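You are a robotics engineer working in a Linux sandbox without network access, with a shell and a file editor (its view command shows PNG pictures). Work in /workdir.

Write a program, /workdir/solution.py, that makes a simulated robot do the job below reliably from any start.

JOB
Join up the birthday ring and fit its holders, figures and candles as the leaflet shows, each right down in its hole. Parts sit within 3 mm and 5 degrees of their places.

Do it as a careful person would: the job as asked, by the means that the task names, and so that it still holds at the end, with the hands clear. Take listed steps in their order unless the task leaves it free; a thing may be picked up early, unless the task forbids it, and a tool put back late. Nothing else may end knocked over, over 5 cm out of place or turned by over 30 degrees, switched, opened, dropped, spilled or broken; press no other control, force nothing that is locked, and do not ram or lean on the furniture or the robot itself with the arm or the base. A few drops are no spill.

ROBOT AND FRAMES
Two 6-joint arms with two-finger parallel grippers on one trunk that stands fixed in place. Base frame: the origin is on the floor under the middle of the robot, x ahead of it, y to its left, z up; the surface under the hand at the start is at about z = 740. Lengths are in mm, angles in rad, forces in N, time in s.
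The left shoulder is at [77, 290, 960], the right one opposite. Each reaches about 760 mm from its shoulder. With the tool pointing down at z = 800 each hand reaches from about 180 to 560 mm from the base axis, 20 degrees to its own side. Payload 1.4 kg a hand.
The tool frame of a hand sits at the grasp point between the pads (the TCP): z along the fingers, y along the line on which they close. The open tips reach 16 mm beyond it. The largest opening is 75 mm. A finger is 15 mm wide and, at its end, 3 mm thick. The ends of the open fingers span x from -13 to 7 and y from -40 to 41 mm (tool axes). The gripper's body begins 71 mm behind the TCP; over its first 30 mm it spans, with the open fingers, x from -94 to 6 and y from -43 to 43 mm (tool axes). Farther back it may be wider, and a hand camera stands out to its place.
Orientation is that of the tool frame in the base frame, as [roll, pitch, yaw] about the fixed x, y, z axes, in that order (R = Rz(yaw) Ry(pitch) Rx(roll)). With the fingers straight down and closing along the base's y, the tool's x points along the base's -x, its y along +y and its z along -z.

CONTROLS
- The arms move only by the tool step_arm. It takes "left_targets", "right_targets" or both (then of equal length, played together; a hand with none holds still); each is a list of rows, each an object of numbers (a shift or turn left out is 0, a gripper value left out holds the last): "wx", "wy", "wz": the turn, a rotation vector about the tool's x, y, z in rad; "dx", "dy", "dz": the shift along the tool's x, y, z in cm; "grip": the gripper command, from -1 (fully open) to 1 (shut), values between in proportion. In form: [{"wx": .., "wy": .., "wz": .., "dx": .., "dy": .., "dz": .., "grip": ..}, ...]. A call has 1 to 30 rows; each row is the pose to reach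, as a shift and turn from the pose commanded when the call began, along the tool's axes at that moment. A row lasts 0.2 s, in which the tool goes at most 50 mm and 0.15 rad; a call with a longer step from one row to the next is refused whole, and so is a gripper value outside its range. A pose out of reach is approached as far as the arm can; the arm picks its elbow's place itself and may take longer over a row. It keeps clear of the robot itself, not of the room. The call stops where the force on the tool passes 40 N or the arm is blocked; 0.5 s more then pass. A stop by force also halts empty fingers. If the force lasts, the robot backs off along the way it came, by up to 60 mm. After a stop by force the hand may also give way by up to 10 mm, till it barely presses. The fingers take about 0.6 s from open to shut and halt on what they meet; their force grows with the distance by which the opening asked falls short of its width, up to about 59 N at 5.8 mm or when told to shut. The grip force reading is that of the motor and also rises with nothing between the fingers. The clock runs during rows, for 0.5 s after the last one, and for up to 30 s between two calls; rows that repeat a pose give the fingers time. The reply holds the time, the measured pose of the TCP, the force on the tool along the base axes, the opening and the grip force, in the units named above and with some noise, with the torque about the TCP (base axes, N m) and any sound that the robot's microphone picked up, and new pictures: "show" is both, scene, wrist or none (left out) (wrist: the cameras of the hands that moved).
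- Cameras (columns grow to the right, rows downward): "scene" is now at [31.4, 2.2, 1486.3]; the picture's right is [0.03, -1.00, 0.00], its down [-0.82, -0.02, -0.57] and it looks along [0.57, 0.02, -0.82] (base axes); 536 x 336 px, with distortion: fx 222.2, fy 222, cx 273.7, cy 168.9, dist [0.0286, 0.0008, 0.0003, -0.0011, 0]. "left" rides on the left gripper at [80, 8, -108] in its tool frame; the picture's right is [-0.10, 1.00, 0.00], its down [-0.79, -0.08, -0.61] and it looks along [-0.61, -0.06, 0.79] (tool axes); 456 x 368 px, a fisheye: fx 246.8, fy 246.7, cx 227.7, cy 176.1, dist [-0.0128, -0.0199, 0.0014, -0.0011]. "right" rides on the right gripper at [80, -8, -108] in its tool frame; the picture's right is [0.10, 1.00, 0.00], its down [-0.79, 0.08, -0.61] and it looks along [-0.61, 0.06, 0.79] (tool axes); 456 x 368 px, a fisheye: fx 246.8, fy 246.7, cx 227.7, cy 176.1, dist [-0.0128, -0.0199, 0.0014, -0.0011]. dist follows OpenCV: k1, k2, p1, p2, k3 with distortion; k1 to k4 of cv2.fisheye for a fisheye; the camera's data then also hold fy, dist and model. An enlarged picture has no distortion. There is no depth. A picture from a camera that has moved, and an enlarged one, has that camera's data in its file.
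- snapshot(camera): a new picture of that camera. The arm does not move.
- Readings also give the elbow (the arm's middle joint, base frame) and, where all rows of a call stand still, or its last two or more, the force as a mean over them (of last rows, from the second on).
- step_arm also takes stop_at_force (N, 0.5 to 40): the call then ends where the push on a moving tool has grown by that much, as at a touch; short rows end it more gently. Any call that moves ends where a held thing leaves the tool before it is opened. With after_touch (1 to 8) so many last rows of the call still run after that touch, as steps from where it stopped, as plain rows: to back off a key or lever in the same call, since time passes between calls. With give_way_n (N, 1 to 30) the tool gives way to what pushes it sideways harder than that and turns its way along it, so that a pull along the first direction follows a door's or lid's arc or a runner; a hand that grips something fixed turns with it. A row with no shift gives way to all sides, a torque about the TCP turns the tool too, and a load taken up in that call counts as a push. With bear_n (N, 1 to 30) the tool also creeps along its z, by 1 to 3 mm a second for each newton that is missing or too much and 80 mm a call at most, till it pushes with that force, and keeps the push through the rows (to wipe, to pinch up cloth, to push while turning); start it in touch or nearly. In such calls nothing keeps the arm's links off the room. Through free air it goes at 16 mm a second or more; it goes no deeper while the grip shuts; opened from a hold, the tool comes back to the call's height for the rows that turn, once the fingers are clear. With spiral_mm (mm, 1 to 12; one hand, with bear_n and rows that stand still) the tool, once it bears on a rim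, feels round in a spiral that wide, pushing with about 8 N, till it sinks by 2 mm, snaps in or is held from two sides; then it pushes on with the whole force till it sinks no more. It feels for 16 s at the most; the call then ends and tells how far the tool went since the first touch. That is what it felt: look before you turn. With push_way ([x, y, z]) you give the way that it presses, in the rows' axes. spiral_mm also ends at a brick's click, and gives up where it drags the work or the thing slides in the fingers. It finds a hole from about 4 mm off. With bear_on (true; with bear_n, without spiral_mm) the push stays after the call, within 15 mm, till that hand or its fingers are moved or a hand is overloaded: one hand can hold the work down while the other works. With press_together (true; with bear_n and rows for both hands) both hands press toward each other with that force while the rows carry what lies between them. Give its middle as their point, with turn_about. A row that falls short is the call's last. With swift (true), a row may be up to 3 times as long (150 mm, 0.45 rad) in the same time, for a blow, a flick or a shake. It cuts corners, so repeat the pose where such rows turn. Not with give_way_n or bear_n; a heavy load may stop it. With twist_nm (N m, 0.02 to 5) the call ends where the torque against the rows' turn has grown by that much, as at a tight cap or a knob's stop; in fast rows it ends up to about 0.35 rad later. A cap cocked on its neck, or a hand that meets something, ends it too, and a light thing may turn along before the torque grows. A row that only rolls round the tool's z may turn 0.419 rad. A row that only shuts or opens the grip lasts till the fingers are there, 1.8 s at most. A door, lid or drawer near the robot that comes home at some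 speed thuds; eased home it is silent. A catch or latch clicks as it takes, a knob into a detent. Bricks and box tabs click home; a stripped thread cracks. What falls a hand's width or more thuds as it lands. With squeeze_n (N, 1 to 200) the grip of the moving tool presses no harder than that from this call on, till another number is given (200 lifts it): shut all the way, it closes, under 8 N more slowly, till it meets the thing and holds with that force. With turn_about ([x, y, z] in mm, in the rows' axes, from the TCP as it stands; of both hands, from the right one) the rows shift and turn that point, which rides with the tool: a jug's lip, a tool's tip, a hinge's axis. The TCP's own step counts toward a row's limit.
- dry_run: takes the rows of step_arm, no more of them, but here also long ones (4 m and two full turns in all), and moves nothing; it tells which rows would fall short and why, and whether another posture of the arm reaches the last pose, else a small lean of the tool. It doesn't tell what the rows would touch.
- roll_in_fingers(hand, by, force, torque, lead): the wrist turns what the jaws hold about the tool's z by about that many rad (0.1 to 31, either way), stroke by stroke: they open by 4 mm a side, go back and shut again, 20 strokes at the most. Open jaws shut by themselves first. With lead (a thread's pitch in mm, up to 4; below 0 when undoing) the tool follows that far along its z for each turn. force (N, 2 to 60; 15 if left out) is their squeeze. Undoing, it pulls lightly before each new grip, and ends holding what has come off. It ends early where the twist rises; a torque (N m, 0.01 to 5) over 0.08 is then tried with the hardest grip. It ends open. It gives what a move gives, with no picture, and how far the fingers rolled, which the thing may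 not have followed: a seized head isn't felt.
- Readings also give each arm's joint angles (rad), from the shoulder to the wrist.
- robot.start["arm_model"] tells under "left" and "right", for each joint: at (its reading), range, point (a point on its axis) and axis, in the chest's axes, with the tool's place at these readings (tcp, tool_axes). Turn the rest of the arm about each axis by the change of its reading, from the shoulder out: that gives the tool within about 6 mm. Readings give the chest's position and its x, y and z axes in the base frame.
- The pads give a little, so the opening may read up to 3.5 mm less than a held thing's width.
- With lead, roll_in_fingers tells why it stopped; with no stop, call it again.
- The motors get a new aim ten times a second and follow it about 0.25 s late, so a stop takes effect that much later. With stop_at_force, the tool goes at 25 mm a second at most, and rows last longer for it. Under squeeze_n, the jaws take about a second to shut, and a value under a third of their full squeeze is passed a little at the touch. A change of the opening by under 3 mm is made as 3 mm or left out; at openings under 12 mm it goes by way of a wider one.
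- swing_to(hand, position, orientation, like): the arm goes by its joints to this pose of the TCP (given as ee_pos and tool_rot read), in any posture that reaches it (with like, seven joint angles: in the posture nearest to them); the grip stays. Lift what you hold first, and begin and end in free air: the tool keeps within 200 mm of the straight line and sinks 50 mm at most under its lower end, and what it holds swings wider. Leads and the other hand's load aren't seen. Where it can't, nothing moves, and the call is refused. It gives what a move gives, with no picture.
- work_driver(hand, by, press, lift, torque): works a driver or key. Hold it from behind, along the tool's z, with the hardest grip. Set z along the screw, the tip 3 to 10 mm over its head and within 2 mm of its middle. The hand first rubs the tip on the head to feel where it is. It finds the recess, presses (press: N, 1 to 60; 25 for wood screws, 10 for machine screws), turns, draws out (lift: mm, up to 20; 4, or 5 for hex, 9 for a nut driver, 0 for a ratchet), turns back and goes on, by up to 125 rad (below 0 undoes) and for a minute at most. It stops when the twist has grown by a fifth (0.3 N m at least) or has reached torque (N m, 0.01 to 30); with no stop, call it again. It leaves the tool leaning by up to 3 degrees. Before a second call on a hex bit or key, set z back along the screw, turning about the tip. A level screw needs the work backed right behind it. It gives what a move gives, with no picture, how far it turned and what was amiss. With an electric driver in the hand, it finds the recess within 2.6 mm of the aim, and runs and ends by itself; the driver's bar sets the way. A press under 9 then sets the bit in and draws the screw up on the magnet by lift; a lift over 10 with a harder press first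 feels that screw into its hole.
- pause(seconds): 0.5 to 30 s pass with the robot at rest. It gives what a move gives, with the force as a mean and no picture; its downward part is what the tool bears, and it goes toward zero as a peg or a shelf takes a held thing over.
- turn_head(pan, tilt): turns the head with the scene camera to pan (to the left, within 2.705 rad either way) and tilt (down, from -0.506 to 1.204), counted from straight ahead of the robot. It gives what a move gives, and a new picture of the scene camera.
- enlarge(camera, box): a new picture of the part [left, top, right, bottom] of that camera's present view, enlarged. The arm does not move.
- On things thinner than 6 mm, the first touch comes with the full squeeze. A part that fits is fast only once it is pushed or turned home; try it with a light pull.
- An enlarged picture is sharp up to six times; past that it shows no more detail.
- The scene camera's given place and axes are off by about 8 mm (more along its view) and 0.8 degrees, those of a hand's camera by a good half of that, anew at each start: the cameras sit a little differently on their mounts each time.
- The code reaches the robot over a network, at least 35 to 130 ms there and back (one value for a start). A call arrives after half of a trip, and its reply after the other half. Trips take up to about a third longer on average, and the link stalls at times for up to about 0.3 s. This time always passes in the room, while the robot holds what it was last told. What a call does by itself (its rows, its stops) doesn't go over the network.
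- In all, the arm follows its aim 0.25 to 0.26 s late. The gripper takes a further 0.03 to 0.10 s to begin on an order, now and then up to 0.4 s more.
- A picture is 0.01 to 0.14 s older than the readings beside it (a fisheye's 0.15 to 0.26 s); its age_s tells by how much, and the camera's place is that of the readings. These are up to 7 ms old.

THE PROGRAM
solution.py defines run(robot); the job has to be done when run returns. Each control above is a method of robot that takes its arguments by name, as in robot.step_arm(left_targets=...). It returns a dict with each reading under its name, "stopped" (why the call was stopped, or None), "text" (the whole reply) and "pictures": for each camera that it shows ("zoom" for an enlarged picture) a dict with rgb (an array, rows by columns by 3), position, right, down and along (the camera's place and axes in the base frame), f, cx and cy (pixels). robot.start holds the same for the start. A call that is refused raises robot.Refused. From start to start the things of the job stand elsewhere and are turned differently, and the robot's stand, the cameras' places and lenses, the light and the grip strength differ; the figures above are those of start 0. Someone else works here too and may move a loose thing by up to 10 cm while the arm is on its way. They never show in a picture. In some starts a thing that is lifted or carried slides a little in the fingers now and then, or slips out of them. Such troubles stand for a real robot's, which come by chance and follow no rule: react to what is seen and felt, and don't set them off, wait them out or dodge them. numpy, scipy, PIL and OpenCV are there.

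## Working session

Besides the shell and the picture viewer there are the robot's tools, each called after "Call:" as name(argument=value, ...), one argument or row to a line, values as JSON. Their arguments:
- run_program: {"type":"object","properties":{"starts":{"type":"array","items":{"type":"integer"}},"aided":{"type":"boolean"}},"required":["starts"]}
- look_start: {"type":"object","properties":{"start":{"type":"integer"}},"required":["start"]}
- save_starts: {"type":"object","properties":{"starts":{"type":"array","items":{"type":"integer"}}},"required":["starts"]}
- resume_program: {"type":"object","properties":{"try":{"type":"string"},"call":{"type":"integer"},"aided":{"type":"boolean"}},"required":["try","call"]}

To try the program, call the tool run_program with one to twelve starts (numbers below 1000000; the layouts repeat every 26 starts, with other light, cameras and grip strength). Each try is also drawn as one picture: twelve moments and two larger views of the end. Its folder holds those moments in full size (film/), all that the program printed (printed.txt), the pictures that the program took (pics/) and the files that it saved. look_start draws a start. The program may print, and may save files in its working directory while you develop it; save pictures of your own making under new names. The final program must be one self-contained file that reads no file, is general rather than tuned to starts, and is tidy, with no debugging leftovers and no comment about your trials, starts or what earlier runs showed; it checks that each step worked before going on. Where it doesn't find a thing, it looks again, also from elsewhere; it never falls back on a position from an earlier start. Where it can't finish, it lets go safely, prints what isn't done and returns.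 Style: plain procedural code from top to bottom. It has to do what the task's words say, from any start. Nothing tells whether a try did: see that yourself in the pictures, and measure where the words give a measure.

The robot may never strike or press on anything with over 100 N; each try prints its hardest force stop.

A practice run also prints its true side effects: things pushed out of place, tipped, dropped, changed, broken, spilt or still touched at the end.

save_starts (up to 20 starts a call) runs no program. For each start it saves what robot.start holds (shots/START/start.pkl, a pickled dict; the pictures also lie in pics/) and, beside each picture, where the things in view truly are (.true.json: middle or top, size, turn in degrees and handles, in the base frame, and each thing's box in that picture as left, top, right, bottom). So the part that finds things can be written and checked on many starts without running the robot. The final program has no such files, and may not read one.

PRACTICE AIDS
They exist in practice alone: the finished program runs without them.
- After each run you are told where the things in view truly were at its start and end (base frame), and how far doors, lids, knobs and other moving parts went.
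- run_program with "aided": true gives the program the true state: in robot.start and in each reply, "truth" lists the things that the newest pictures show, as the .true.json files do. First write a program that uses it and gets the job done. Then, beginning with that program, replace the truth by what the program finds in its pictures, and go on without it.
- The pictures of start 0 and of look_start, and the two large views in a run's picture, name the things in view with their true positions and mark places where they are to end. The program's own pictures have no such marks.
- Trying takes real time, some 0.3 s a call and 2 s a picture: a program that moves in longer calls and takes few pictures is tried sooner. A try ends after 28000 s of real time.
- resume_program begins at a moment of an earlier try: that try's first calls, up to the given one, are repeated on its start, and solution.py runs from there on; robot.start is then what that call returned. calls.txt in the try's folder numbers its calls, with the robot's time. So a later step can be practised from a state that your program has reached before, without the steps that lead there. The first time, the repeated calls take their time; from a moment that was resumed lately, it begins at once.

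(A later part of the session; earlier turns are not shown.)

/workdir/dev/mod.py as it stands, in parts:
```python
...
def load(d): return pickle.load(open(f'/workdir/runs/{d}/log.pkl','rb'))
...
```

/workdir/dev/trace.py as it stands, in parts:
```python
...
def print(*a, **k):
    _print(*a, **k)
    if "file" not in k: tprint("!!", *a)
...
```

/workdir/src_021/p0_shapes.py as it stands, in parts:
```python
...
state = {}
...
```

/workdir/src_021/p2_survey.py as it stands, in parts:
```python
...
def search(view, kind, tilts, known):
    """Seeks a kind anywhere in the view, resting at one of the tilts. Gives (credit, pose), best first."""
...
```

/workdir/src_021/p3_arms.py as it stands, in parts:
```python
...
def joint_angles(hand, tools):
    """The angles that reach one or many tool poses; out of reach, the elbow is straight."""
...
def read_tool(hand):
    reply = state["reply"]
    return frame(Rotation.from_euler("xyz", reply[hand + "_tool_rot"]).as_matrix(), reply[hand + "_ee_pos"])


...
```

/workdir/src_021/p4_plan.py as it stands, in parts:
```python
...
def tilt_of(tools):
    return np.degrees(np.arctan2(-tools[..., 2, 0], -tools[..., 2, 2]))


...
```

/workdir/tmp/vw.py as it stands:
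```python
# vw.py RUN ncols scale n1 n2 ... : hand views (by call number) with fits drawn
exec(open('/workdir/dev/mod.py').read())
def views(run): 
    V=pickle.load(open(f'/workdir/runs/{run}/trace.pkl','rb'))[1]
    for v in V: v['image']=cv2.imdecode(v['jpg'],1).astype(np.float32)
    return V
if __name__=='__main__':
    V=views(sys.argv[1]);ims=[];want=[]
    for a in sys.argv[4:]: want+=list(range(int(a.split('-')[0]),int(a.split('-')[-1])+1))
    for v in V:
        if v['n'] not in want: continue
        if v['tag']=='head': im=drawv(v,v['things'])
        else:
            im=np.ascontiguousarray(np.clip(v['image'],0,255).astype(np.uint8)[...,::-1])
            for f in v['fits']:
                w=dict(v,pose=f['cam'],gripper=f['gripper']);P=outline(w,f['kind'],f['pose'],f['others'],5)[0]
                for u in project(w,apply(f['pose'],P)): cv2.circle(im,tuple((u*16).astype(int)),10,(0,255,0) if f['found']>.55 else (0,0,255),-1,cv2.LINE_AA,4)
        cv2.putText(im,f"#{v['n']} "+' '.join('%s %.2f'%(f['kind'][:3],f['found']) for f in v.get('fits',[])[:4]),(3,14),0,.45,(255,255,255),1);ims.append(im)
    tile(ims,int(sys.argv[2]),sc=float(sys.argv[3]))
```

```bash
cd /workdir && cat > tmp/lg.py <<'E'
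exec(open('/workdir/dev/mod.py').read())
L,V,A=pickle.load(open(f'/workdir/runs/{sys.argv[1]}/trace.pkl','rb'));h=sys.argv[2]
for n,name,k,r in L:
    if int(sys.argv[3])<=n<=int(sys.argv[4]) and h+'_ee_pos' in r and name!='enlarge':
        state['reply']=r;T=read_tool(h)
        print(n,name,r['t'],r[h+'_ee_pos'],'tilt %.0f'%tilt_of(T),'read',np.degrees(r[h+'_joint angles']).round(0),'ik',joint_angles(h,T).round(0),r[h+'_contact_force'],r['stopped'] or '',[q for q in r if 'short' in q or 'note' in q])
E
python3 tmp/lg.py 021_start44 left 531 574 | cut -c1-220; sed -n '538,541p' runs/021_start44/calls.txt | cut -c1-400; ls runs/021_start44
```

```text
531 step_arm 921.3 [251.2, 93.2, 902.4] tilt 12 read [ 47.   3.   0. 119.  46.  91.   3.] ik [-48.   3. 119.  46.  -1.  -4.] [0.4, 0.0, -0.5]  []
532 step_arm 924.9 [324.0, 17.4, 817.3] tilt 33 read [ 54.  27.   0. 111.  31. 121.  73.] ik [-54.  27. 111.  31. -31. -73.] [-0.3, 0.8, 0.4]  []
533 step_arm 928.1 [324.9, 16.4, 815.2] tilt 33 read [ 54.  28.   0. 111.  30. 121.  73.] ik [-54.  28. 111.  30. -31. -73.] [-0.3, -0.2, -0.1]  []
535 step_arm 932.0 [325.8, 13.7, 777.2] tilt 34 read [ 55.  34.   0. 112.  24. 122.  75.] ik [-55.  34. 112.  24. -32. -75.] [-0.2, -0.2, 0.0]  []
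537 step_arm 934.5 [325.2, 14.3, 777.4] tilt 34 read [ 55.  34.   0. 112.  24. 122.  75.] ik [-55.  34. 112.  24. -32. -75.] [0.1, -0.1, 0.5]  []
538 step_arm 938.5 [324.4, 13.9, 801.5] tilt 34 read [ 55.  30.   0. 110.  29. 122.  74.] ik [-55.  30. 110.  29. -32. -74.] [-0.2, 0.1, 0.1]  []
539 step_arm 940.5 [315.1, 20.7, 795.3] tilt 32 read [ 57.  34.   0. 105.  34. 123.  55.] ik [-57.  34. 105.  34. -33. -55.] [-0.3, 0.1, -0.6]  []
540 step_arm 941.7 [318.3, 25.2, 801.5] tilt 27 read [ 56.  35.   0. 103.  37. 122.  43.] ik [-56.  35. 103.  37. -32. -43.] [-1.3, -0.6, -0.2]  []
541 step_arm 944.9 [319.9, 24.7, 801.5] tilt 27 read [ 56.  36.   0. 102.  37. 122.  43.] ik [-56.  36. 102.  37. -32. -43.] [1.0, -0.3, 0.5]  []
542 pause 946.4 [319.7, 24.6, 801.6] tilt 27 read [ 56.  36.   0. 102.  37. 122.  43.] ik [-56.  36. 102.  37. -32. -43.] [0.3, -0.3, -0.3]  []
543 step_arm 949.7 [318.8, 25.9, 801.4] tilt 27 read [ 56.  36.   0. 102.  37. 122.  43.] ik [-56.  35. 102.  37. -32. -43.] [1.1, -2.2, -1.4]  []
544 pause 951.3 [318.3, 25.7, 801.2] tilt 27 read [ 56.  36.   0. 102.  37. 122.  43.] ik [-56.  36. 102.  37. -32. -43.] [-0.4, -0.1, 0.6]  []
545 step_arm 954.6 [318.2, 26.1, 800.2] tilt 27 read [ 56.  36.   0. 103.  37. 122.  43.] ik [-56.  36. 102.  37. -32. -43.] [0.0, 0.9, -0.3]  []
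546 pause 956.2 [318.1, 26.1, 800.3] tilt 27 read [ 56.  36.   0. 102.  37. 122.  43.] ik [-56.  36. 102.  37. -32. -43.] [-0.4, 0.4, -1.0]  []
547 step_arm 959.4 [317.9, 25.1, 800.3] tilt 27 read [ 56.  36.   0. 102.  37. 122.  43.] ik [-56.  36. 102.  37. -32. -43.] [-1.0, 1.5, 0.4]  []
548 pause 961.0 [318.2, 25.5, 800.5] tilt 27 read [ 56.  36.   0. 102.  37. 122.  43.] ik [-56.  36. 102.  37. -32. -43.] [-0.3, 1.1, -0.6]  []
549 step_arm 964.3 [318.7, 25.9, 801.1] tilt 27 read [ 56.  36.   0. 102.  37. 122.  43.] ik [-56.  36. 102.  37. -32. -43.] [-0.7, -0.1, 0.2]  []
550 pause 965.9 [318.6, 25.9, 801.1] tilt 27 read [ 56.  36.   0. 102.  37. 122.  43.] ik [-56.  36. 102.  37. -32. -43.] [0.3, -0.5, 0.2]  []
551 step_arm 969.2 [318.2, 26.3, 799.9] tilt 27 read [ 56.  36.   0. 102.  37. 122.  43.] ik [-56.  36. 102.  37. -32. -43.] [-0.6, 0.4, 0.1]  []
552 pause 970.7 [318.3, 26.2, 800.0] tilt 27 read [ 56.  36.   0. 102.  37. 122.  43.] ik [-56.  36. 102.  37. -32. -43.] [0.2, 0.6, 0.3]  []
553 step_arm 974.0 [318.5, 24.7, 801.2] tilt 27 read [ 56.  36.   0. 102.  37. 122.  43.] ik [-56.  36. 102.  37. -32. -43.] [0.5, 0.6, -0.1]  []
554 pause 975.6 [318.5, 24.8, 801.2] tilt 27 read [ 56.  36.   0. 102.  37. 122.  43.] ik [-56.  36. 102.  37. -32. -43.] [0.1, -0.6, 0.7]  []
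555 step_arm 978.9 [317.7, 26.1, 800.0] tilt 27 read [ 56.  36.   0. 103.  37. 122.  43.] ik [-56.  36. 103.  37. -32. -43.] [0.0, 0.4, -0.4]  []
556 pause 980.5 [317.7, 26.1, 800.0] tilt 27 read [ 56.  36.   0. 103.  37. 122.  43.] ik [-56.  36. 103.  37. -32. -43.] [0.1, 0.0, -0.5]  []
557 step_arm 983.7 [318.2, 26.3, 800.7] tilt 27 read [ 56.  36.   0. 102.  37. 122.  43.] ik [-56.  35. 102.  37. -32. -43.] [0.7, 1.1, -1.5]  []
558 pause 985.3 [318.2, 26.2, 800.7] tilt 27 read [ 56.  36.   0. 102.  37. 122.  43.] ik [-56.  35. 102.  37. -32. -43.] [-0.7, -0.6, -0.4]  []
559 step_arm 988.6 [318.6, 25.4, 801.4] tilt 27 read [ 56.  36.   0. 102.  37. 122.  43.] ik [-56.  36. 102.  37. -32. -43.] [-0.9, -0.3, -0.5]  []
560 pause 990.2 [318.6, 25.4, 801.5] tilt 27 read [ 56.  36.   0. 102.  37. 122.  43.] ik [-56.  35. 102.  37. -32. -43.] [-0.2, 0.6, 0.5]  []
561 step_arm 993.5 [318.4, 25.8, 800.0] tilt 27 read [ 56.  36.   0. 103.  37. 122.  43.] ik [-56.  36. 103.  37. -32. -43.] [-0.7, 1.5, -0.5]  []
562 step_arm 995.1 [313.7, 21.9, 792.1] tilt 32 read [ 57.  35.   0. 105.  35. 123.  57.] ik [-57.  35. 105.  35. -33. -57.] [0.4, -0.7, -1.6]  []
563 step_arm 996.3 [318.6, 17.8, 795.2] tilt 33 read [ 56.  33.   0. 108.  32. 123.  66.] ik [-56.  33. 108.  32. -33. -66.] [0.1, -0.8, -0.2]  []
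564 step_arm 999.5 [319.0, 16.3, 797.0] tilt 34 read [ 56.  32.   0. 108.  32. 123.  67.] ik [-56.  32. 108.  32. -33. -67.] [-0.2, 0.7, -0.9]  []
565 step_arm 1003.4 [316.1, 22.4, 776.4] tilt 33 read [ 56.  36.   0. 109.  29. 123.  61.] ik [-56.  35. 109.  29. -33. -61.] [0.3, -0.1, -0.6]  []
566 step_arm 1006.6 [316.9, 23.3, 776.2] tilt 33 read [ 56.  36.   0. 109.  28. 124.  61.] ik [-56.  36. 109.  29. -34. -60.] [-0.1, -0.4, 1.4]  []
567 step_arm 1008.5 [318.1, 17.8, 793.2] tilt 34 read [ 56.  33.   0. 108.  32. 123.  67.] ik [-56.  33. 108.  31. -33. -66.] [-1.4, 1.6, -0.8]  []
568 step_arm 1011.6 [318.3, 17.5, 795.9] tilt 33 read [ 56.  32.   0. 108.  32. 123.  66.] ik [-56.  32. 108.  31. -33. -66.] [-0.6, 0.0, -0.8]  []
569 step_arm 1015.6 [316.6, 24.2, 776.5] tilt 33 read [ 56.  36.   0. 109.  29. 123.  60.] ik [-56.  35. 109.  29. -33. -60.] [1.0, -1.3, 0.3]  []
570 step_arm 1018.8 [316.7, 24.5, 776.0] tilt 33 read [ 56.  36.   0. 109.  29. 124.  60.] ik [-56.  36. 109.  29. -34. -60.] [-1.0, 0.8, 1.3]  []
571 step_arm 1020.5 [318.1, 17.8, 792.4] tilt 33 read [ 56.  33.   0. 108.  31. 123.  66.] ik [-56.  33. 108.  31. -33. -66.] [-0.5, 0.2, -0.3]  []
572 step_arm 1023.6 [317.8, 18.0, 794.9] tilt 33 read [ 56.  33.   0. 108.  32. 123.  67.] ik [-56.  33. 108.  32. -33. -67.] [-0.6, 1.2, -0.2]  []
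573 step_arm 1027.6 [315.5, 24.4, 776.2] tilt 33 read [ 56.  36.   0. 109.  29. 123.  60.] ik [-56.  36. 109.  29. -33. -60.] [0.5, -1.1, -0.5]  []
574 step_arm 1030.8 [316.3, 24.5, 775.9] tilt 33 read [ 56.  36.   0. 109.  28. 124.  60.] ik [-56.  36. 109.  29. -34. -60.] [-0.4, 0.4, 3.2]  []
538 938.5 s step_arm
539 940.5 s step_arm
540 941.7 s step_arm
541 944.9 s step_arm
calls.txt
film
film.png
pics
printed.txt
solution.py
trace.pkl
trace.txt
```

```bash
cd /workdir && grep -n "pink did not go" runs/021_start47/trace.txt; awk '/PLACE .* pink/{f=1} f' runs/021_start47/trace.txt | grep -v " see " | cut -c1-150 | head -64
```

```text
204: 283.4 !! Trying again: the pink did not go into its place
 146.0 PLACE #71 pink [358. 250. 748.] tilt 0 [real 361 cpu 42]
 153.6   travel to [382. 162. 804.] err [ 4.3  1.1 -0.7]
 153.6   offset beside 5.33 above 35.89 [ 5.2  1.3 33.6  4.5 -0.1 35.9] tilt 1.3 chord 0.92
 157.9   ease [ -4.2  -0.1 -11.1] err [-0.4 -0.3 -0.2] F [0.5, -0.6, -1.7]
 157.9   offset beside 0.22 above 23.24 [ 0.2  0.  23.2  0.2  0.  23.2] tilt 0.4 chord 0.73
 163.3   ease [-0.2 -0.1 -9.4] err [ 0.3 -0.1  4.1] F [1.3, -0.8, 1.4]
 163.3   offset beside 0.31 above 21.43 [-0.   0.3 21.4 -0.3 -0.1 17.1] tilt 1.6 chord 0.15
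 167.7   ease [0.  0.1 6.1] err [-0.5  0.3 -0.1] F [0.5, -0.5, -0.8]
 167.7   offset beside 0.99 above 25.19 [-0.3 -1.  24.7 -0.1 -0.5 25.2] tilt 0.2 chord 0.48
 171.8   ease [ 0.1  0.6 -1.1] err [-0.3  0.   0. ] F [0.0, 0.6, -1.0]
 171.8   offset beside 0.61 above 23.66 [-0.2  0.1 23.6 -0.   0.6 23.7] tilt 0.1 chord 0.53
 176.9   ease [-0.  -0.5 -9.7] err [-0.  -0.2  5. ] F [1.3, 0.0, 1.3]
 176.9   offset beside 0.60 above 21.93 [-0.4 -0.2 21.9 -0.5 -0.3 18.2] tilt 1.5 chord 0.16
 181.1   ease [0.2 0.3 5. ] err [ 0.7  0.3 -0. ] F [0.8, -0.5, -1.2]
 181.1   offset beside 0.97 above 24.96 [ 0.  -1.  24.   0.4 -0.2 25. ] tilt 0.4 chord 0.74
 185.0   ease [-0.4  0.4 -0.8] err [-0.5  0.1 -0.2] F [0.3, 0.1, -1.5]
 185.0   offset beside 0.49 above 24.33 [ 0.1 -0.2 24.1  0.4  0.3 24.3] tilt 0.1 chord 1.36
 189.9   ease [ -0.4  -0.2 -10.3] err [ 0.1 -0.1  6.5] F [-1.0, 0.0, 1.7]
 189.9   offset beside 1.28 above 22.74 [-0.5 -1.2 22.7 -0.1 -0.3 20. ] tilt 1.2 chord 1.25
 193.6   ease [-1.2  0.5  3.4] err [-0.5 -0.1 -0.5] F [0.7, -1.0, -0.2]
 193.6   offset beside 0.82 above 24.03 [-0.6 -0.5 24.  -0.2  0.4 23.7] tilt 0.1 chord 1.43
 197.2   ease [ 0.1 -0.2  0.3] err [0.4 0.3 0.1] F [-0.2, -0.1, -1.0]
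 197.2   offset beside 0.40 above 24.28 [-0.1 -0.4 24.   0.  -0.2 24.3] tilt 0.2 chord 1.34
 202.1   ease [ -0.    0.2 -10.2] err [ 0.6 -0.9  6.6] F [1.3, -0.5, 2.3]
 202.1   offset beside 1.33 above 23.07 [ 0.5 -1.2 23.1  0.7 -0.7 20.2] tilt 1.2 chord 1.22
 205.9   ease [1.1 0.8 3.1] err [-0.3  0.4  0. ] F [0.2, -0.3, -1.7]
 205.9   offset beside 1.01 above 24.30 [-0.7  0.8 24.3 -0.9  0.4 24.3] tilt 0.3 chord 1.67
 209.7   ease [ 0.9 -0.4 -0.2] err [-0.8 -0.5 -0.1] F [-0.9, -0.1, -1.5]
 209.7   offset beside 0.94 above 24.45 [-0.4 -0.6 24.4 -0.5 -0.8 24.1] tilt 0.1 chord 1.60
 213.7   ease [ 0.5  0.7 -0.2] err [-0.5 -0.2 -0.5] F [-0.4, -1.1, -1.0]
 213.7   offset beside 0.57 above 23.63 [-0.5 -0.3 23.6 -0.4 -0.1 23.5] tilt 0.2 chord 1.61
 218.6   ease [ 0.3  0.1 -9.6] err [-0.7 -0.2  7.4] F [-1.2, -0.5, 1.7]
 218.6   offset beside 1.22 above 23.20 [-1.  -0.7 23.2 -1.  -0.7 20.6] tilt 1.1 chord 1.71
 223.2   ease [-0.2  1.7  2.8] err [-0.5 -0.2  0.3] F [-0.7, 0.4, -2.2]
 223.2   offset beside 1.03 above 24.91 [-0.8  0.4 24.4 -1.  -0.1 24.9] tilt 0.2 chord 2.16
 227.3   ease [ 1.1 -0.  -0.8] err [0.6 0.4 1.2] F [-1.0, -0.8, -0.8]
 227.3   offset beside 1.06 above 25.05 [ 0.8  0.3 25.   0.9  0.5 25. ] tilt 0.2 chord 1.99
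 231.2   ease [-0.9 -0.5 -1. ] err [0.1 0.8 0.2] F [0.1, 0.7, -1.9]
 231.2   offset beside 0.52 above 24.30 [ 0.1  0.5 24.3  0.   0.4 24.1] tilt 0.1 chord 1.86
 236.2   ease [ -0.   -0.4 -10.1] err [-0.3 -0.2  8.7] F [-0.9, 0.2, 4.3]
 236.2   offset beside 0.55 above 23.62 [-0.1  0.4 23.6 -0.1  0.6 22.6] tilt 0.4 chord 1.82
 240.2   ease [-0.  -2.5  1.2] err [ 0.3  0.6 -0.8] F [0.7, 0.3, -0.6]
 240.2   offset beside 0.24 above 23.18 [-0.2 -0.1 23.1 -0.   0.2 23.2] tilt 0.1 chord 1.83
 245.0   ease [ 0.  -0.2 -9.1] err [-0.1  0.3  5.6] F [2.1, -0.8, 1.2]
 245.0   offset beside 0.28 above 23.53 [-0.1 -0.3 23.5 -0.1  0.  18.4] tilt 2.0 chord 1.55
 249.8   ease [-2.3  1.1  4.5] err [-0.2 -0.2  0.2] F [-0.3, -0.1, -0.1]
 249.8   offset beside 0.38 above 24.78 [-0.2  0.3 24.2 -0.3  0.2 24.8] tilt 0.3 chord 1.21
 255.5   ease [  0.3  -0.3 -10.8] err [ 0.7 -0.1  7.5] F [0.5, -1.0, 3.7]
 255.5   offset beside 1.38 above 23.17 [ 1.3 -0.5 23.2  1.3 -0.4 20.8] tilt 1.0 chord 0.42
 260.4   ease [2.5 0.4 2.7] err [-0.1 -0.4  0.8] F [0.2, 0.5, -0.7]
 260.4   offset beside 0.97 above 24.88 [-0.5  0.2 24.7 -0.8 -0.5 24.9] tilt 0.1 chord 1.15
 265.0   ease [ 0.9  0.3 -0.9] err [ 0.4 -0.1 -0.5] F [0.9, 0.0, -1.8]
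 265.0   offset beside 1.07 above 23.53 [ 0.5 -1.  23.5  0.9 -0.1 23.5] tilt 0.3 chord 0.73
 269.7   ease [-1.   0.3  0.6] err [-0.5  0.1 -0.5] F [-0.2, 0.4, -1.8]
 269.7   offset beside 1.02 above 23.69 [-1.   0.4 23.6 -1.   0.4 23.7] tilt 0.2 chord 1.43
 273.9   ease [ 0.9 -0.4  0.2] err [ 0.3  0.2 -0.2] F [-0.5, -0.4, -1.4]
 273.9   offset beside 0.54 above 23.97 [ 0.2  0.5 23.9  0.1  0.3 24. ] tilt 0.1 chord 1.36
 279.0   ease [-0.  -0.3 -9.9] err [ 0.9 -0.5  9.3] F [1.1, 1.5, 5.2]
 279.0   offset beside 1.21 above 23.26 [ 1.2  0.1 23.2  1.1 -0.2 23.3] tilt 0.1 chord 1.45
 283.4   ease [-3.1  0.1  0.7] err [0.  0.5 0.2] F [-0.7, 0.1, -0.9]
 283.4 !! Trying again: the pink did not go into its place
 284.9 PLACE #190 pink [406. 510. 748.] tilt 8 [real 881 cpu 67]
 291.7   travel to [428. 424. 783.] err [-0.2 -1.4 -0.7]
 295.0   ease [ 0.2  1.4 -3.3] err [ 0.6 -0.4  0.9] F [0.8, 0.0, -0.9]
```

```bash
cd /workdir && for s in 47 63; do echo == $s; awk '/DROP .*candle/{f=1} f' runs/021_start$s/trace.txt | grep -E "DROP|!!|SURVEY|PICK|PLACE|placed|SEEK|RAKE|picked" | cut -c1-230 | head -24; done
```

```text
== 47
1131.5 DROP ('candle', 1) [420. 295. 874.]
1134.7 !! Trying again: test drop candle
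1136.3 !! Trying again: the candle slipped out of the fingers
1143.8 SURVEY 20 missing ['candle'] can(485,-115,748/0) can(485,-35,748/0) can(485,-75,748/0) can(485,5,748/0) can(371,297,754/89) [real 3021 cpu 163]
1143.8 PICK #708 candle left [485.   5. 748.] tilt 20 cost 1.0  [real 3022 cpu 163]
1182.0   picked 11.2
1182.0 PLACE #718 candle [372. 339. 766.] tilt 20 [real 3074 cpu 164]
1217.4   placed; done: True off [0. 0.] lean 0.7
1217.4 PICK #742 candle left [485. -35. 748.] tilt 25 cost 1.2  [real 3228 cpu 169]
1236.7   picked 11.2
1236.7 PLACE #749 candle [428. 192. 766.] tilt 25 [real 3275 cpu 169]
1262.8   placed; done: True off [0. 0.] lean 0.9
1262.8 PICK #767 candle left [485. -75. 748.] tilt 29 cost 2.5  [real 3409 cpu 172]
1280.4   picked 11.2
1280.4 PLACE #774 candle [273. 280. 766.] tilt 29 [real 3441 cpu 172]
1312.0   placed; done: True off [0. 0.] lean 1.5
1322.8 PICK #799 candle right [ 485. -115.  748.] tilt 29 cost 1.9  [real 3611 cpu 176]
1343.2   picked 11.2
1343.2 PLACE #807 candle [374. 161. 766.] tilt 29 [real 3643 cpu 176]
1375.0   placed; done: True off [0. 0.] lean 0.4
1383.7 PICK #834 candle left [371. 297. 754.] tilt 34 cost 14.8  [real 3788 cpu 179]
1401.7   picked 11.2
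1401.7 PLACE #841 candle [274. 218. 766.] tilt -54 [real 3827 cpu 180]
1424.0 !! Trying again: the place for the candle has moved
== 63
1098.3 DROP ('candle', 3) [445. 128. 785.]
1101.4 !! Trying again: test drop candle
1103.0 !! Trying again: the candle slipped out of the fingers
1111.9 SURVEY 20 missing ['candle'] can(535,-120,748/0) can(535,-160,748/0) can(362,187,754/91) [real 2813 cpu 135]
1111.9 PICK #632 candle right [ 535. -120.  748.] tilt 34 cost 2.7  [real 2814 cpu 135]
1147.4   picked 11.0
1147.4 PLACE #642 candle [447. 128. 766.] tilt 34 [real 2865 cpu 136]
1177.0   placed; done: True off [0. 0.] lean 0.8
1177.0 PICK #660 candle right [ 535. -160.  748.] tilt 40 cost 2.7  [real 3016 cpu 144]
1200.5   picked 10.8
1200.5 PLACE #669 candle [330. 230. 766.] tilt 40 [real 3049 cpu 145]
1229.8   placed; done: True off [0. 0.] lean 0.2
1256.2 PICK #690 candle left [362. 187. 754.] tilt 28 cost 30.8 rest [real 3245 cpu 165]
1280.3 SEEK left candle [383. 231. 754.] True (array([361., 188., 754.]), 91)
1280.3   NOT PICKED 75.0
1280.3 PICK #700 candle left [361. 188. 754.] tilt 28 cost 30.9 rest [real 3328 cpu 193]
1318.9   NOT PICKED 19.2
1318.9 PICK #704 candle left [360. 177. 754.] tilt 16 cost 17.6  [real 3368 cpu 194]
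1334.0   NOT PICKED 19.2
1334.0 PICK #708 candle left [366. 193. 754.] tilt 10 cost 23.3  [real 3411 cpu 221]
1365.7   NOT PICKED 19.2
1365.7 PICK #711 candle left [363. 188. 754.] tilt 30 cost 33.3 rest [real 3472 cpu 249]
1422.1 SEEK left candle [383. 230. 754.] True (array([361., 188., 754.]), 92)
1422.1   NOT PICKED 75.0
```

```bash
cd /workdir && cat > tmp/st.py <<'E'
# st.py RUNPREFIX..: per kind: descents per placement, time
import sys,glob,re,collections
R=collections.defaultdict(list)
for p in sys.argv[1:]:
  for d in sorted(glob.glob(f'/workdir/runs/{p}_*')):
    cur=None
    for l in open(d+'/trace.txt'):
        m=re.search(r'PLACE #\d+ (\w+)',l)
        if m: cur=[m.group(1),0,None,[]]
        m=re.search(r'offset beside ([\d.]+) above ([-\d.]+)',l)
        if m and cur:
            a=float(m.group(2));cur[3].append(a)
        m=re.search(r'ease \[\s*([-\d.]+)\s+([-\d.]+)\s+([-\d.]+)\s*\] err \[\s*([-\d.]+)\s+([-\d.]+)\s+([-\d.]+)',l)
        if m and cur and float(m.group(3))<-7 and float(m.group(6))>2.5 and cur[3] and cur[3][-1]>{'orange':21,'pink':21,'candle':16}.get(cur[0],13): cur[1]+=1
        if cur and ('placed;' in l or '!!' in l):
            if cur[3] and 'drop' not in l: R[cur[0]].append(str(cur[1])+('!' if '!!' in l else ''))
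            cur=None
for k,v in R.items(): print(k,len(v),dict(sorted(collections.Counter(v).items())))
E
python3 tmp/st.py 020 021; python3 tmp/vw.py 021_start47 3 0.9 73-75 77-79 81-83; sed -n '/PLACE #71/,/167.7/p' runs/021_start47/trace.txt | grep see | cut -c1-150
```

```text
orange 20 {'0': 12, '1': 4, '2': 2, '3': 2}
pink 21 {'0': 15, '1': 2, '2': 3, '9!': 1}
holder 116 {'0': 110, '1': 3, '2': 1, '8!': 2}
toadstool 18 {'0': 17, '2': 1}
fir 18 {'0': 15, '1': 2, '2': 1}
pear 17 {'0': 17}
candle 108 {'0': 95, '0!': 2, '1': 7, '1!': 1, '2!': 1, '7!': 1, '8!': 1}
 153.6    #74 see blue f=366 found 0.94 d [-0.5  0.3 -0.   0.7 -1.2 -0.5] sd [0.1 0.2 0.2 0.2 0.3 0.3]
 153.6    #75 see orange f=648 found 0.69 d [ 0.2  0.1 -0.2 -0.8  1.  -0.7] sd [0.1 0.1 0.1 0.1 0.2 0.2]
 153.6    #76 see pink f=299 found 0.77 d [-0.2 -0.  -0.9  1.7 -1.2 -0.7] sd [0.3 0.1 0.1 0.1 0.1 0.4]
 157.9    #78 see blue f=349 found 0.97 d [ 0.1  0.  -0.1 -0.6 -0.4  0.6] sd [0.1 0.1 0.2 0.2 0.1 0.2]
 157.9    #79 see orange f=660 found 0.71 d [ 0.1 -0.   0.1  0.2  0.2 -0.3] sd [0.1 0.1 0.1 0.1 0.2 0.2]
 157.9    #80 see pink f=301 found 0.83 d [-0.4  0.2 -0.  -0.1 -0.1 -0.6] sd [0.3 0.1 0.1 0.1 0.1 0.3]
 163.3    #82 see blue f=338 found 0.95 d [-0.2 -0.1  0.1  0.  -0.1  0.3] sd [0.1 0.1 0.2 0.3 0.1 0.3]
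 163.3    #83 see orange f=660 found 0.76 d [-0.  -0.  -0.   0.6 -0.1 -0.3] sd [0.1 0.1 0.1 0.1 0.2 0.2]
 163.3    #84 see pink f=302 found 0.83 d [ 0.1  1.6 -0.1 -0.4  0.1  1.1] sd [0.3 0.1 0.1 0.1 0.1 0.3]
1189.8    #721 see orange f=658 found 0.86 d [ 0.3  0.5  0.  -2.1  0.5 -0.9] sd [0.2 0.1 0.1 0.1 0.1 0.4]
1189.8    #722 see holder f=533 found 0.85 d [ 0.   0.1  0.   0.9  0.1 -0.5] sd [0.3 0.3 1.  0.2 0.1 0.2]
1189.8    #722 see candle f=533 found 0.94 d [ 0.5 -1.3  0.   0.1  1.1  0.5] sd [0.1 0.3 4.  0.2 0.  0.2]
1194.0    #724 see orange f=608 found 0.85 d [ 0.1  0.2 -0.  -0.5  0.5 -0.1] sd [0.2 0.1 0.1 0.1 0.1 0.4]
1194.0    #725 see holder f=581 found 0.85 d [-0.2  0.6  0.   0.4  0.1 -0.3] sd [0.2 0.3 1.  0.2 0.1 0.2]
1194.0    #725 see candle f=581 found 0.92 d [-0.1  0.4  0.4  0.  -0.  -0.2] sd [0.1 0.3 4.  0.2 0.  0.3]
1197.5    #727 see orange f=615 found 0.87 d [-0.  -0.1 -0.   0.8 -0.3  0.1] sd [0.2 0.1 0.1 0.1 0.1 0.4]
1197.5    #728 see holder f=580 found 0.86 d [ 0.   0.1  0.  -0.5 -0.1 -0.2] sd [0.2 0.3 1.  0.2 0.1 0.2]
1197.5    #728 see candle f=580 found 0.92 d [-0.  -0.1  0.  -0.  -0.1  0.1] sd [0.1 0.3 4.  0.2 0.  0.3]
1201.1    #730 see orange f=610 found 0.86 d [ 0.1 -0.   0.   0.1  0.1  0. ] sd [0.2 0.1 0.1 0.1 0.1 0.4]
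1201.1    #731 see holder f=580 found 0.85 d [ 0.   0.1 -0.   0.1 -0.  -0.2] sd [0.2 0.3 1.  0.2 0.1 0.2]
1201.1    #731 see candle f=580 found 0.92 d [-0.  0.  0. -0. -0. -0.] sd [0.1 0.3 4.  0.2 0.  0.3]
1206.2    #733 see orange f=581 found 0.87 d [-0.1 -0.  -0.   0.1 -0.2 -0. ] sd [0.2 0.1 0.1 0.1 0.1 0.3]
1206.2    #734 see holder f=605 found 0.80 d [-0.1 -0.1  0.  -0.4 -0.1  0.1] sd [0.2 0.3 1.  0.2 0.1 0.2]
1206.2    #734 see candle f=605 found 0.89 d [ 0.4 -2.8  0.2  1.6  0.2  1.1] sd [0.2 0.3 4.  0.2 0.  0.3]
1210.8    #736 see orange f=555 found 0.86 d [-0.1 -0.   0.3 -0.1  0.5  0.2] sd [0.2 0.1 0.1 0.1 0.1 0.3]
1210.8    #737 see holder f=622 found 0.85 d [ 0.  -0.1 -0.   0.6  0.   0.2] sd [0.2 0.3 1.  0.2 0.1 0.2]
1210.8    #737 see candle f=622 found 0.86 d [-0.5  3.1  0.2 -1.6 -0.3 -1.3] sd [0.2 1.2 4.  0.7 0.1 0.5]
1217.4    #741 see orange f=738 found 0.86 d [ 0.4  0.1 -0.2 -0.2 -0.1 -0.4] sd [0.2 0.2 0.1 0.1 0.1 0.4]
1217.4    #742 see holder f=771 found 0.81 d [-0.2 -0.  -0.  -0.1  0.1 -0.4] sd [0.2 0.2 1.  0.2 0.1 0.2]
1217.4    #742 see candle f=771 found 0.91 d [-0.1 -1.5 -0.  -0.1  0.1 -0.2] sd [0.1 0.5 3.  0.5 0.1 0.4]
1226.2    #745 see candle f=690 found 0.95 d [-0.4  0.3  1.3 -0.7 -0.9  0.7] sd [ 0.4  0.2 13.1  0.3  0.6  0.4]
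1230.3    #747 see candle f=669 found 0.94 d [ 0.2  0.1  0.1 -0.8 -0.6 -0.2] sd [ 0.5  0.2 15.   0.3  0.6  0.2]
1243.0    #752 see blue f=317 found 0.90 d [-0.1 -0.  -0.  -1.3  0.3 -0.3] sd [0.1 0.1 0.1 0.1 0.1 0.2]
1243.0    #753 see holder f=522 found 0.79 d [ 0.6  0.5  0.   0.9  0.6 -0.2] sd [0.3 0.3 1.  0.2 0.1 0.2]
1243.0    #753 see candle f=522 found 0.93 d [ 0.3  0.1 -0.  -0.9  1.4 -0.8] sd [0.1 0.4 4.  0.2 0.  0.2]
1247.1    #755 see blue f=304 found 0.86 d [-0.   0.  -0.1 -0.1 -0.2  0.2] sd [0.1 0.1 0.1 0.1 0.1 0.2]
1247.1    #756 see holder f=546 found 0.82 d [ 0.2  0.3 -0.  -0.2  0.1 -0.2] sd [0.2 0.3 1.  0.2 0.1 0.2]
1247.1    #756 see candle f=546 found 0.92 d [-0.   0.1  0.  -0.1 -0.   0. ] sd [0.1 0.4 4.  0.1 0.  0.2]
1252.1    #758 see blue f=296 found 0.92 d [ 0.  -0.   0.   0.2 -0.2 -0.1] sd [0.1 0.1 0.1 0.1 0.1 0.2]
1252.1    #759 see holder f=578 found 0.84 d [-0.1 -0.  -0.  -0.2  0.1 -0.1] sd [0.2 0.2 1.  0.2 0.1 0.2]
1252.1    #759 see candle f=578 found 0.89 d [-0.8 -3.4 -0.   2.1 -0.5  0.9] sd [0.2 0.3 4.  0.2 0.  0.2]
1256.4    #761 see blue f=285 found 0.91 d [-0.  -0.   0.1  0.1  0.2  0. ] sd [0.1 0.1 0.1 0.1 0.1 0.2]
1256.4    #762 see holder f=602 found 0.85 d [-0.1  0.   0.   0.7 -0.2 -0. ] sd [0.2 0.2 1.  0.2 0.1 0.2]
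1256.4    #762 see candle f=602 found 0.88 d [ 0.8  3.2 -0.  -1.7  0.4 -1. ] sd [0.3 1.3 4.  0.8 0.2 0.4]
1262.8    #766 see blue f=338 found 0.90 d [ 0.   0.  -0.2 -0.   0.1 -0.3] sd [0.1 0.1 0.1 0.1 0.1 0.2]
1262.8    #767 see holder f=713 found 0.83 d [-0.2 -0.   0.  -0.3  0.   0.1] sd [0.2 0.2 1.  0.2 0.1 0.2]
1262.8    #767 see candle f=713 found 0.91 d [-0.3 -0.1  0.  -0.3  0.2 -0.1] sd [0.2 0.6 3.  0.6 0.1 0.3]
1269.9    #770 see candle f=669 found 0.94 d [-0.6  0.2 -3.1 -1.  -0.5  1.3] sd [ 0.4  0.3 12.5  0.4  0.5  0.4]
1273.9    #772 see candle f=647 found 0.93 d [ 0.3  0.3 -1.4 -1.2  0.2 -0.3] sd [0.4 0.4 6.7 0.9 1.1 0.3]
1288.7    #777 see orange f=276 found 0.88 d [ 0.2 -0.3  0.2  1.1  1.6 -0.5] sd [0.1 0.1 0.2 0.1 0.1 0.2]
1288.7    #778 see holder f=490 found 0.83 d [ 0.4  0.5  0.  -0.3  0.2 -0.1] sd [0.3 0.3 1.  0.1 0.2 0.2]
1288.7    #778 see candle f=490 found 0.93 d [ 0.2 -0.1  0.   1.3 -0.6  0.1] sd [0.5 0.3 4.  0.1 0.1 0.2]
1293.0    #780 see orange f=262 found 0.93 d [ 0.   0.   0.2 -0.   0.  -0.2] sd [0.1 0.1 0.2 0.1 0.1 0.2]
1293.0    #781 see holder f=528 found 0.88 d [ 0.6  0.7 -0.  -0.1  0.2 -0.2] sd [0.2 0.2 1.  0.1 0.2 0.2]
1293.0    #781 see candle f=528 found 0.91 d [ 0.1  0.1  0.1 -0.1  0.1 -0. ] sd [0.5 0.2 4.  0.1 0.1 0.2]
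1296.6    #783 see orange f=262 found 0.92 d [-0.  -0.1 -0.1  0.  -0.4  0. ] sd [0.1 0.1 0.2 0.2 0.1 0.2]
1296.6    #784 see holder f=525 found 0.87 d [ 0.1  0.  -0.   0.  -0.1 -0.1] sd [0.2 0.2 1.  0.1 0.2 0.2]
1296.6    #784 see candle f=525 found 0.91 d [-0.  -0.   0.1 -0.1  0.1  0.1] sd [0.5 0.3 4.  0.1 0.1 0.2]
1301.1    #786 see orange f=250 found 0.89 d [-0.   0.   0.2 -0.1  0.2  0.4] sd [0.1 0.1 0.2 0.2 0.1 0.2]
1301.1    #787 see holder f=558 found 0.88 d [-0.  -0.1 -0.   0.2  0.4 -0.1] sd [0.2 0.2 1.  0.1 0.2 0.2]
1301.1    #787 see candle f=558 found 0.86 d [-4.7 -2.6 -3.3  1.9 -3.5  1. ] sd [0.7 0.2 3.8 0.1 0.2 0.3]
1305.3    #789 see orange f=242 found 0.89 d [ 0.  -0.1  0.   0.2 -0.3 -0.1] sd [0.1 0.1 0.2 0.2 0.1 0.2]
1305.3    #790 see holder f=590 found 0.89 d [0.  0.  0.  0.1 0.  0.1] sd [0.2 0.2 1.  0.1 0.2 0.1]
1305.3    #790 see candle f=590 found 0.85 d [ 3.8  1.9 -0.  -1.6  3.  -0.7] sd [1.4 0.7 4.  0.4 0.8 0.3]
1312.0    #794 see orange f=304 found 0.89 d [ 0.   0.1 -0.2 -0.3  0.7 -0.2] sd [0.1 0.1 0.1 0.1 0.1 0.2]
1312.0    #795 see holder f=669 found 0.81 d [-0.2  0.   0.  -0.2 -0.3 -0.1] sd [0.2 0.2 1.  0.1 0.2 0.2]
1312.0    #795 see candle f=669 found 0.92 d [ 0.6 -0.1 -0.  -0.1 -0.3 -0.3] sd [0.6 0.3 3.  0.3 0.6 0.3]
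1332.6    #803 see candle f=712 found 0.98 d [-0.1 -0.1 -1.4 -1.6 -0.7 -0.6] sd [ 0.2  0.5 15.3  0.6  0.3  0.4]
1336.8    #805 see candle f=706 found 0.97 d [-0.3  0.4 -0.2  0.1  0.7 -0.2] sd [ 0.3  0.6 15.4  0.6  0.3  0.2]
1349.4    #810 see pink f=328 found 0.97 d [-0.1  0.5  0.3 -0.9 -2.7 -0.9] sd [0.1 0.1 0.2 0.1 0.1 0.2]
1349.4    #811 see holder f=534 found 0.91 d [-0.2 -0.2  0.   0.8  0.5  0.3] sd [0.3 0.2 1.  0.1 0.2 0.2]
1349.4    #811 see candle f=534 found 0.93 d [ 0.5  0.1  0.   0.1 -0.3  0.1] sd [0.5 0.3 4.  0.1 0.2 0.2]
1353.0    #813 see pink f=316 found 0.94 d [ 0.3 -0.1 -0.   2.1  1.7  1.9] sd [0.1 0.1 0.2 0.1 0.2 0.2]
1353.0    #814 see holder f=581 found 0.90 d [-0.2  0.3  0.  -1.6 -2.1 -0.6] sd [0.2 0.2 1.  0.1 0.2 0.2]
1353.0    #814 see candle f=581 found 0.94 d [-0.1  0.  -0.   0.   0.  -0. ] sd [0.4 0.2 4.  0.1 0.1 0.2]
1356.6    #816 see pink f=322 found 0.98 d [-0.1 -0.   0.  -0.9 -0.5 -1.3] sd [0.1 0.1 0.2 0.1 0.1 0.2]
1356.6    #817 see holder f=561 found 0.90 d [-0.2 -0.3  0.   1.1  1.4  0.6] sd [0.3 0.2 1.  0.1 0.2 0.2]
1356.6    #817 see candle f=561 found 0.92 d [ 0.  -0.  -0.1  0.  -0.   0. ] sd [0.4 0.2 4.  0.1 0.1 0.2]
1360.1    #819 see pink f=315 found 0.98 d [ 0.1 -0.  -0.  -0.6  0.6  0.3] sd [0.1 0.1 0.2 0.1 0.1 0.2]
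1360.1    #820 see holder f=557 found 0.89 d [ 0.2  0.1  0.  -0.1 -0.   0.2] sd [0.3 0.2 1.  0.1 0.2 0.2]
1360.1    #820 see candle f=557 found 0.90 d [ 0.1 -0.1 -0.   0.  -0.   0. ] sd [0.4 0.2 4.  0.1 0.1 0.2]
1364.6    #822 see pink f=316 found 0.96 d [-0.2  0.   0.1 -0.4 -0.2 -0.2] sd [0.1 0.1 0.2 0.1 0.1 0.2]
1364.6    #823 see holder f=598 found 0.93 d [ 0.2  0.1  0.  -0.7 -0.2  0.2] sd [0.2 0.2 1.  0.1 0.2 0.2]
1364.6    #823 see candle f=598 found 0.90 d [ 1.5 -0.9 -0.   0.6  1.1  0.4] sd [0.4 0.2 4.  0.1 0.2 0.2]
1368.7    #825 see pink f=312 found 0.96 d [ 0.1 -0.   0.   1.  -0.   0.5] sd [0.1 0.1 0.2 0.1 0.1 0.2]
1368.7    #826 see holder f=639 found 0.93 d [-0.1  0.1  0.   0.6  0.3  0. ] sd [0.2 0.2 1.  0.1 0.2 0.1]
1368.7    #826 see candle f=639 found 0.87 d [-0.5  0.2  0.  -0.1 -0.3 -0.2] sd [1.4 0.8 4.  0.5 0.8 0.4]
1375.0    #830 see pink f=335 found 0.97 d [ 0.   0.  -0.1 -0.1 -0.3 -0.3] sd [0.1 0.1 0.2 0.1 0.1 0.2]
1375.0    #831 see holder f=722 found 0.89 d [-0.2 -0.   0.   0.   0.1  0.1] sd [0.2 0.2 1.  0.1 0.2 0.2]
1375.0    #831 see candle f=722 found 0.94 d [-0.9  0.5 -0.   0.1  0.3 -0.3] sd [0.6 0.4 3.  0.3 0.6 0.3]
1391.5    #837 see candle f=836 found 0.99 d [ 0.5 -0.5  0.1  0.4 -0.2 -0.4] sd [2.2 9.7 0.  0.3 1.3 0.6]
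1395.2    #839 see candle f=1200 found 0.99 d [ 0.4  2.  -0.  -0.5 -1.1  0.5] sd [1.6 8.9 0.1 0.2 1.  0.4]
1414.9    #845 see pink f=409 found 0.89 d [-1.   0.3 -0.9  1.8 -3.5  2.1] sd [0.3 0.2 0.1 0.1 0.1 0.4]
1414.9    #846 see holder f=930 found 0.83 d [ 1.4  0.2  0.   1.1  0.1 -0.2] sd [0.3 0.3 1.  0.1 0.1 0.3]
1414.9    #846 see candle f=930 found 0.92 d [-0.  -0.2  0.   0.7 -0.1  0.3] sd [0.1 0.1 4.  0.  0.1 0.3]
1419.1    #848 see pink f=381 found 0.91 d [-0.5 -0.  -0.1  0.1 -0.9 -0.6] sd [0.3 0.2 0.1 0.1 0.1 0.4]
1419.1    #849 see holder f=938 found 0.83 d [ 0.6  0.3  0.  -0.3  0.5 -0.1] sd [0.3 0.4 1.  0.2 0.1 0.3]
1419.1    #849 see candle f=938 found 0.95 d [-0.   0.  -0.  -0.   0.1 -0.2] sd [0.1 0.1 4.  0.  0.1 0.3]
1424.0    #851 see pink f=359 found 0.96 d [-0.3  0.3  0.4 -0.1  0.6 -0.6] sd [0.3 0.2 0.1 0.1 0.1 0.3]
1424.0    #852 see holder f=963 found 0.68 d [3.6 1.  0.  0.5 3.8 0. ] sd [0.2 0.3 1.  0.1 0.1 0.3]
1424.0    #852 see candle f=963 found 0.90 d [-0.1  0.   0.1  0.  -0.2 -0.1] sd [0.1 0.1 4.  0.1 0.1 0.3]
1433.6    #856 see candle f=1091 found 0.93 d [ 0.1 -0.1  0.   0.1  0.   0.1] sd [0.1 0.1 4.  0.1 0.1 0.3]
1436.9    #858 see candle f=1091 found 0.90 d [-0.  -0.  -0.   0.1 -0.  -0. ] sd [0.1 0.1 4.  0.1 0.1 0.3]
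1450.0    #864 see candle f=1449 found 0.96 d [-0.9  0.8  0.   0.6  0.9 -0.4] sd [0.1 0.1 3.  0.1 0.1 0.4]
1479.0    #885 see candle f=883 found 0.98 d [-0.4  0.2 11.3  0.8 -0.6  1.5] sd [0.3 0.3 6.8 0.4 0.4 1.2]
1483.0    #887 see candle f=763 found 0.97 d [-0.1 -0.1 -3.2 -0.7 -0.1  0.5] sd [ 0.2  0.2 13.6  0.2  0.2  0.4]
1496.3    #892 see pink f=540 found 0.88 d [-0.1 -0.4  0.3  0.2  0.9  0.9] sd [0.2 0.1 0.1 0.1 0.1 0.2]
1496.3    #893 see holder f=633 found 0.81 d [ 0.2  1.6 -0.   0.1  0.2 -0.4] sd [0.2 0.2 1.  0.1 0.1 0.2]
1496.3    #893 see candle f=633 found 0.92 d [ 0.2 -0.1 -0.   0.2  0.8  0.1] sd [0.1 0.2 4.  0.2 0.1 0.4]
1500.3    #895 see pink f=526 found 0.91 d [ 0.2  0.2 -0.3  0.1 -0.5 -0.5] sd [0.1 0.1 0.1 0.1 0.1 0.2]
1500.3    #896 see holder f=656 found 0.83 d [-0.2  0.  -0.   0.1 -0.1 -0.1] sd [0.2 0.2 1.  0.1 0.1 0.2]
1500.3    #896 see candle f=656 found 0.92 d [ 0.2  0.4  0.3  0.2 -0.1 -0.5] sd [0.1 0.3 4.  0.2 0.1 0.4]
1504.9    #898 see pink f=524 found 0.91 d [ 0.  -0.   0.  -0.3  0.1  0.4] sd [0.1 0.1 0.1 0.1 0.1 0.2]
1504.9    #899 see holder f=686 found 0.81 d [ 0.  -0.1  0.1  0.1  0.3  0.1] sd [0.2 0.2 1.  0.1 0.1 0.2]
1504.9    #899 see candle f=686 found 0.90 d [-1.  -1.8  0.1  1.1 -0.7  1. ] sd [0.1 0.3 4.  0.2 0.1 0.4]
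1509.2    #901 see pink f=516 found 0.92 d [-0.   0.  -0.   0.2 -0.4 -0.2] sd [0.1 0.1 0.  0.1 0.1 0.2]
1509.2    #902 see holder f=712 found 0.83 d [ 0.2 -0.  -0.  -0.3  0.2  0.2] sd [0.2 0.3 1.  0.1 0.1 0.2]
1509.2    #902 see candle f=712 found 0.83 d [ 1.2  2.6  0.  -1.3  0.6 -1.7] sd [0.4 0.9 4.  0.5 0.2 0.6]
1516.2    #906 see pink f=548 found 0.91 d [-0.1  0.2 -0.1 -0.   0.4 -0.4] sd [0.2 0.1 0.  0.1 0.1 0.2]
1516.2    #907 see holder f=929 found 0.83 d [ 0.  -0.6 -0.   0.2 -0.  -0.2] sd [0.2 0.2 1.  0.1 0.1 0.2]
1516.2    #907 see candle f=929 found 0.90 d [-1.1 -1.7  0.1  0.4 -0.2  0.6] sd [0.2 0.4 3.  0.4 0.2 0.4]
```

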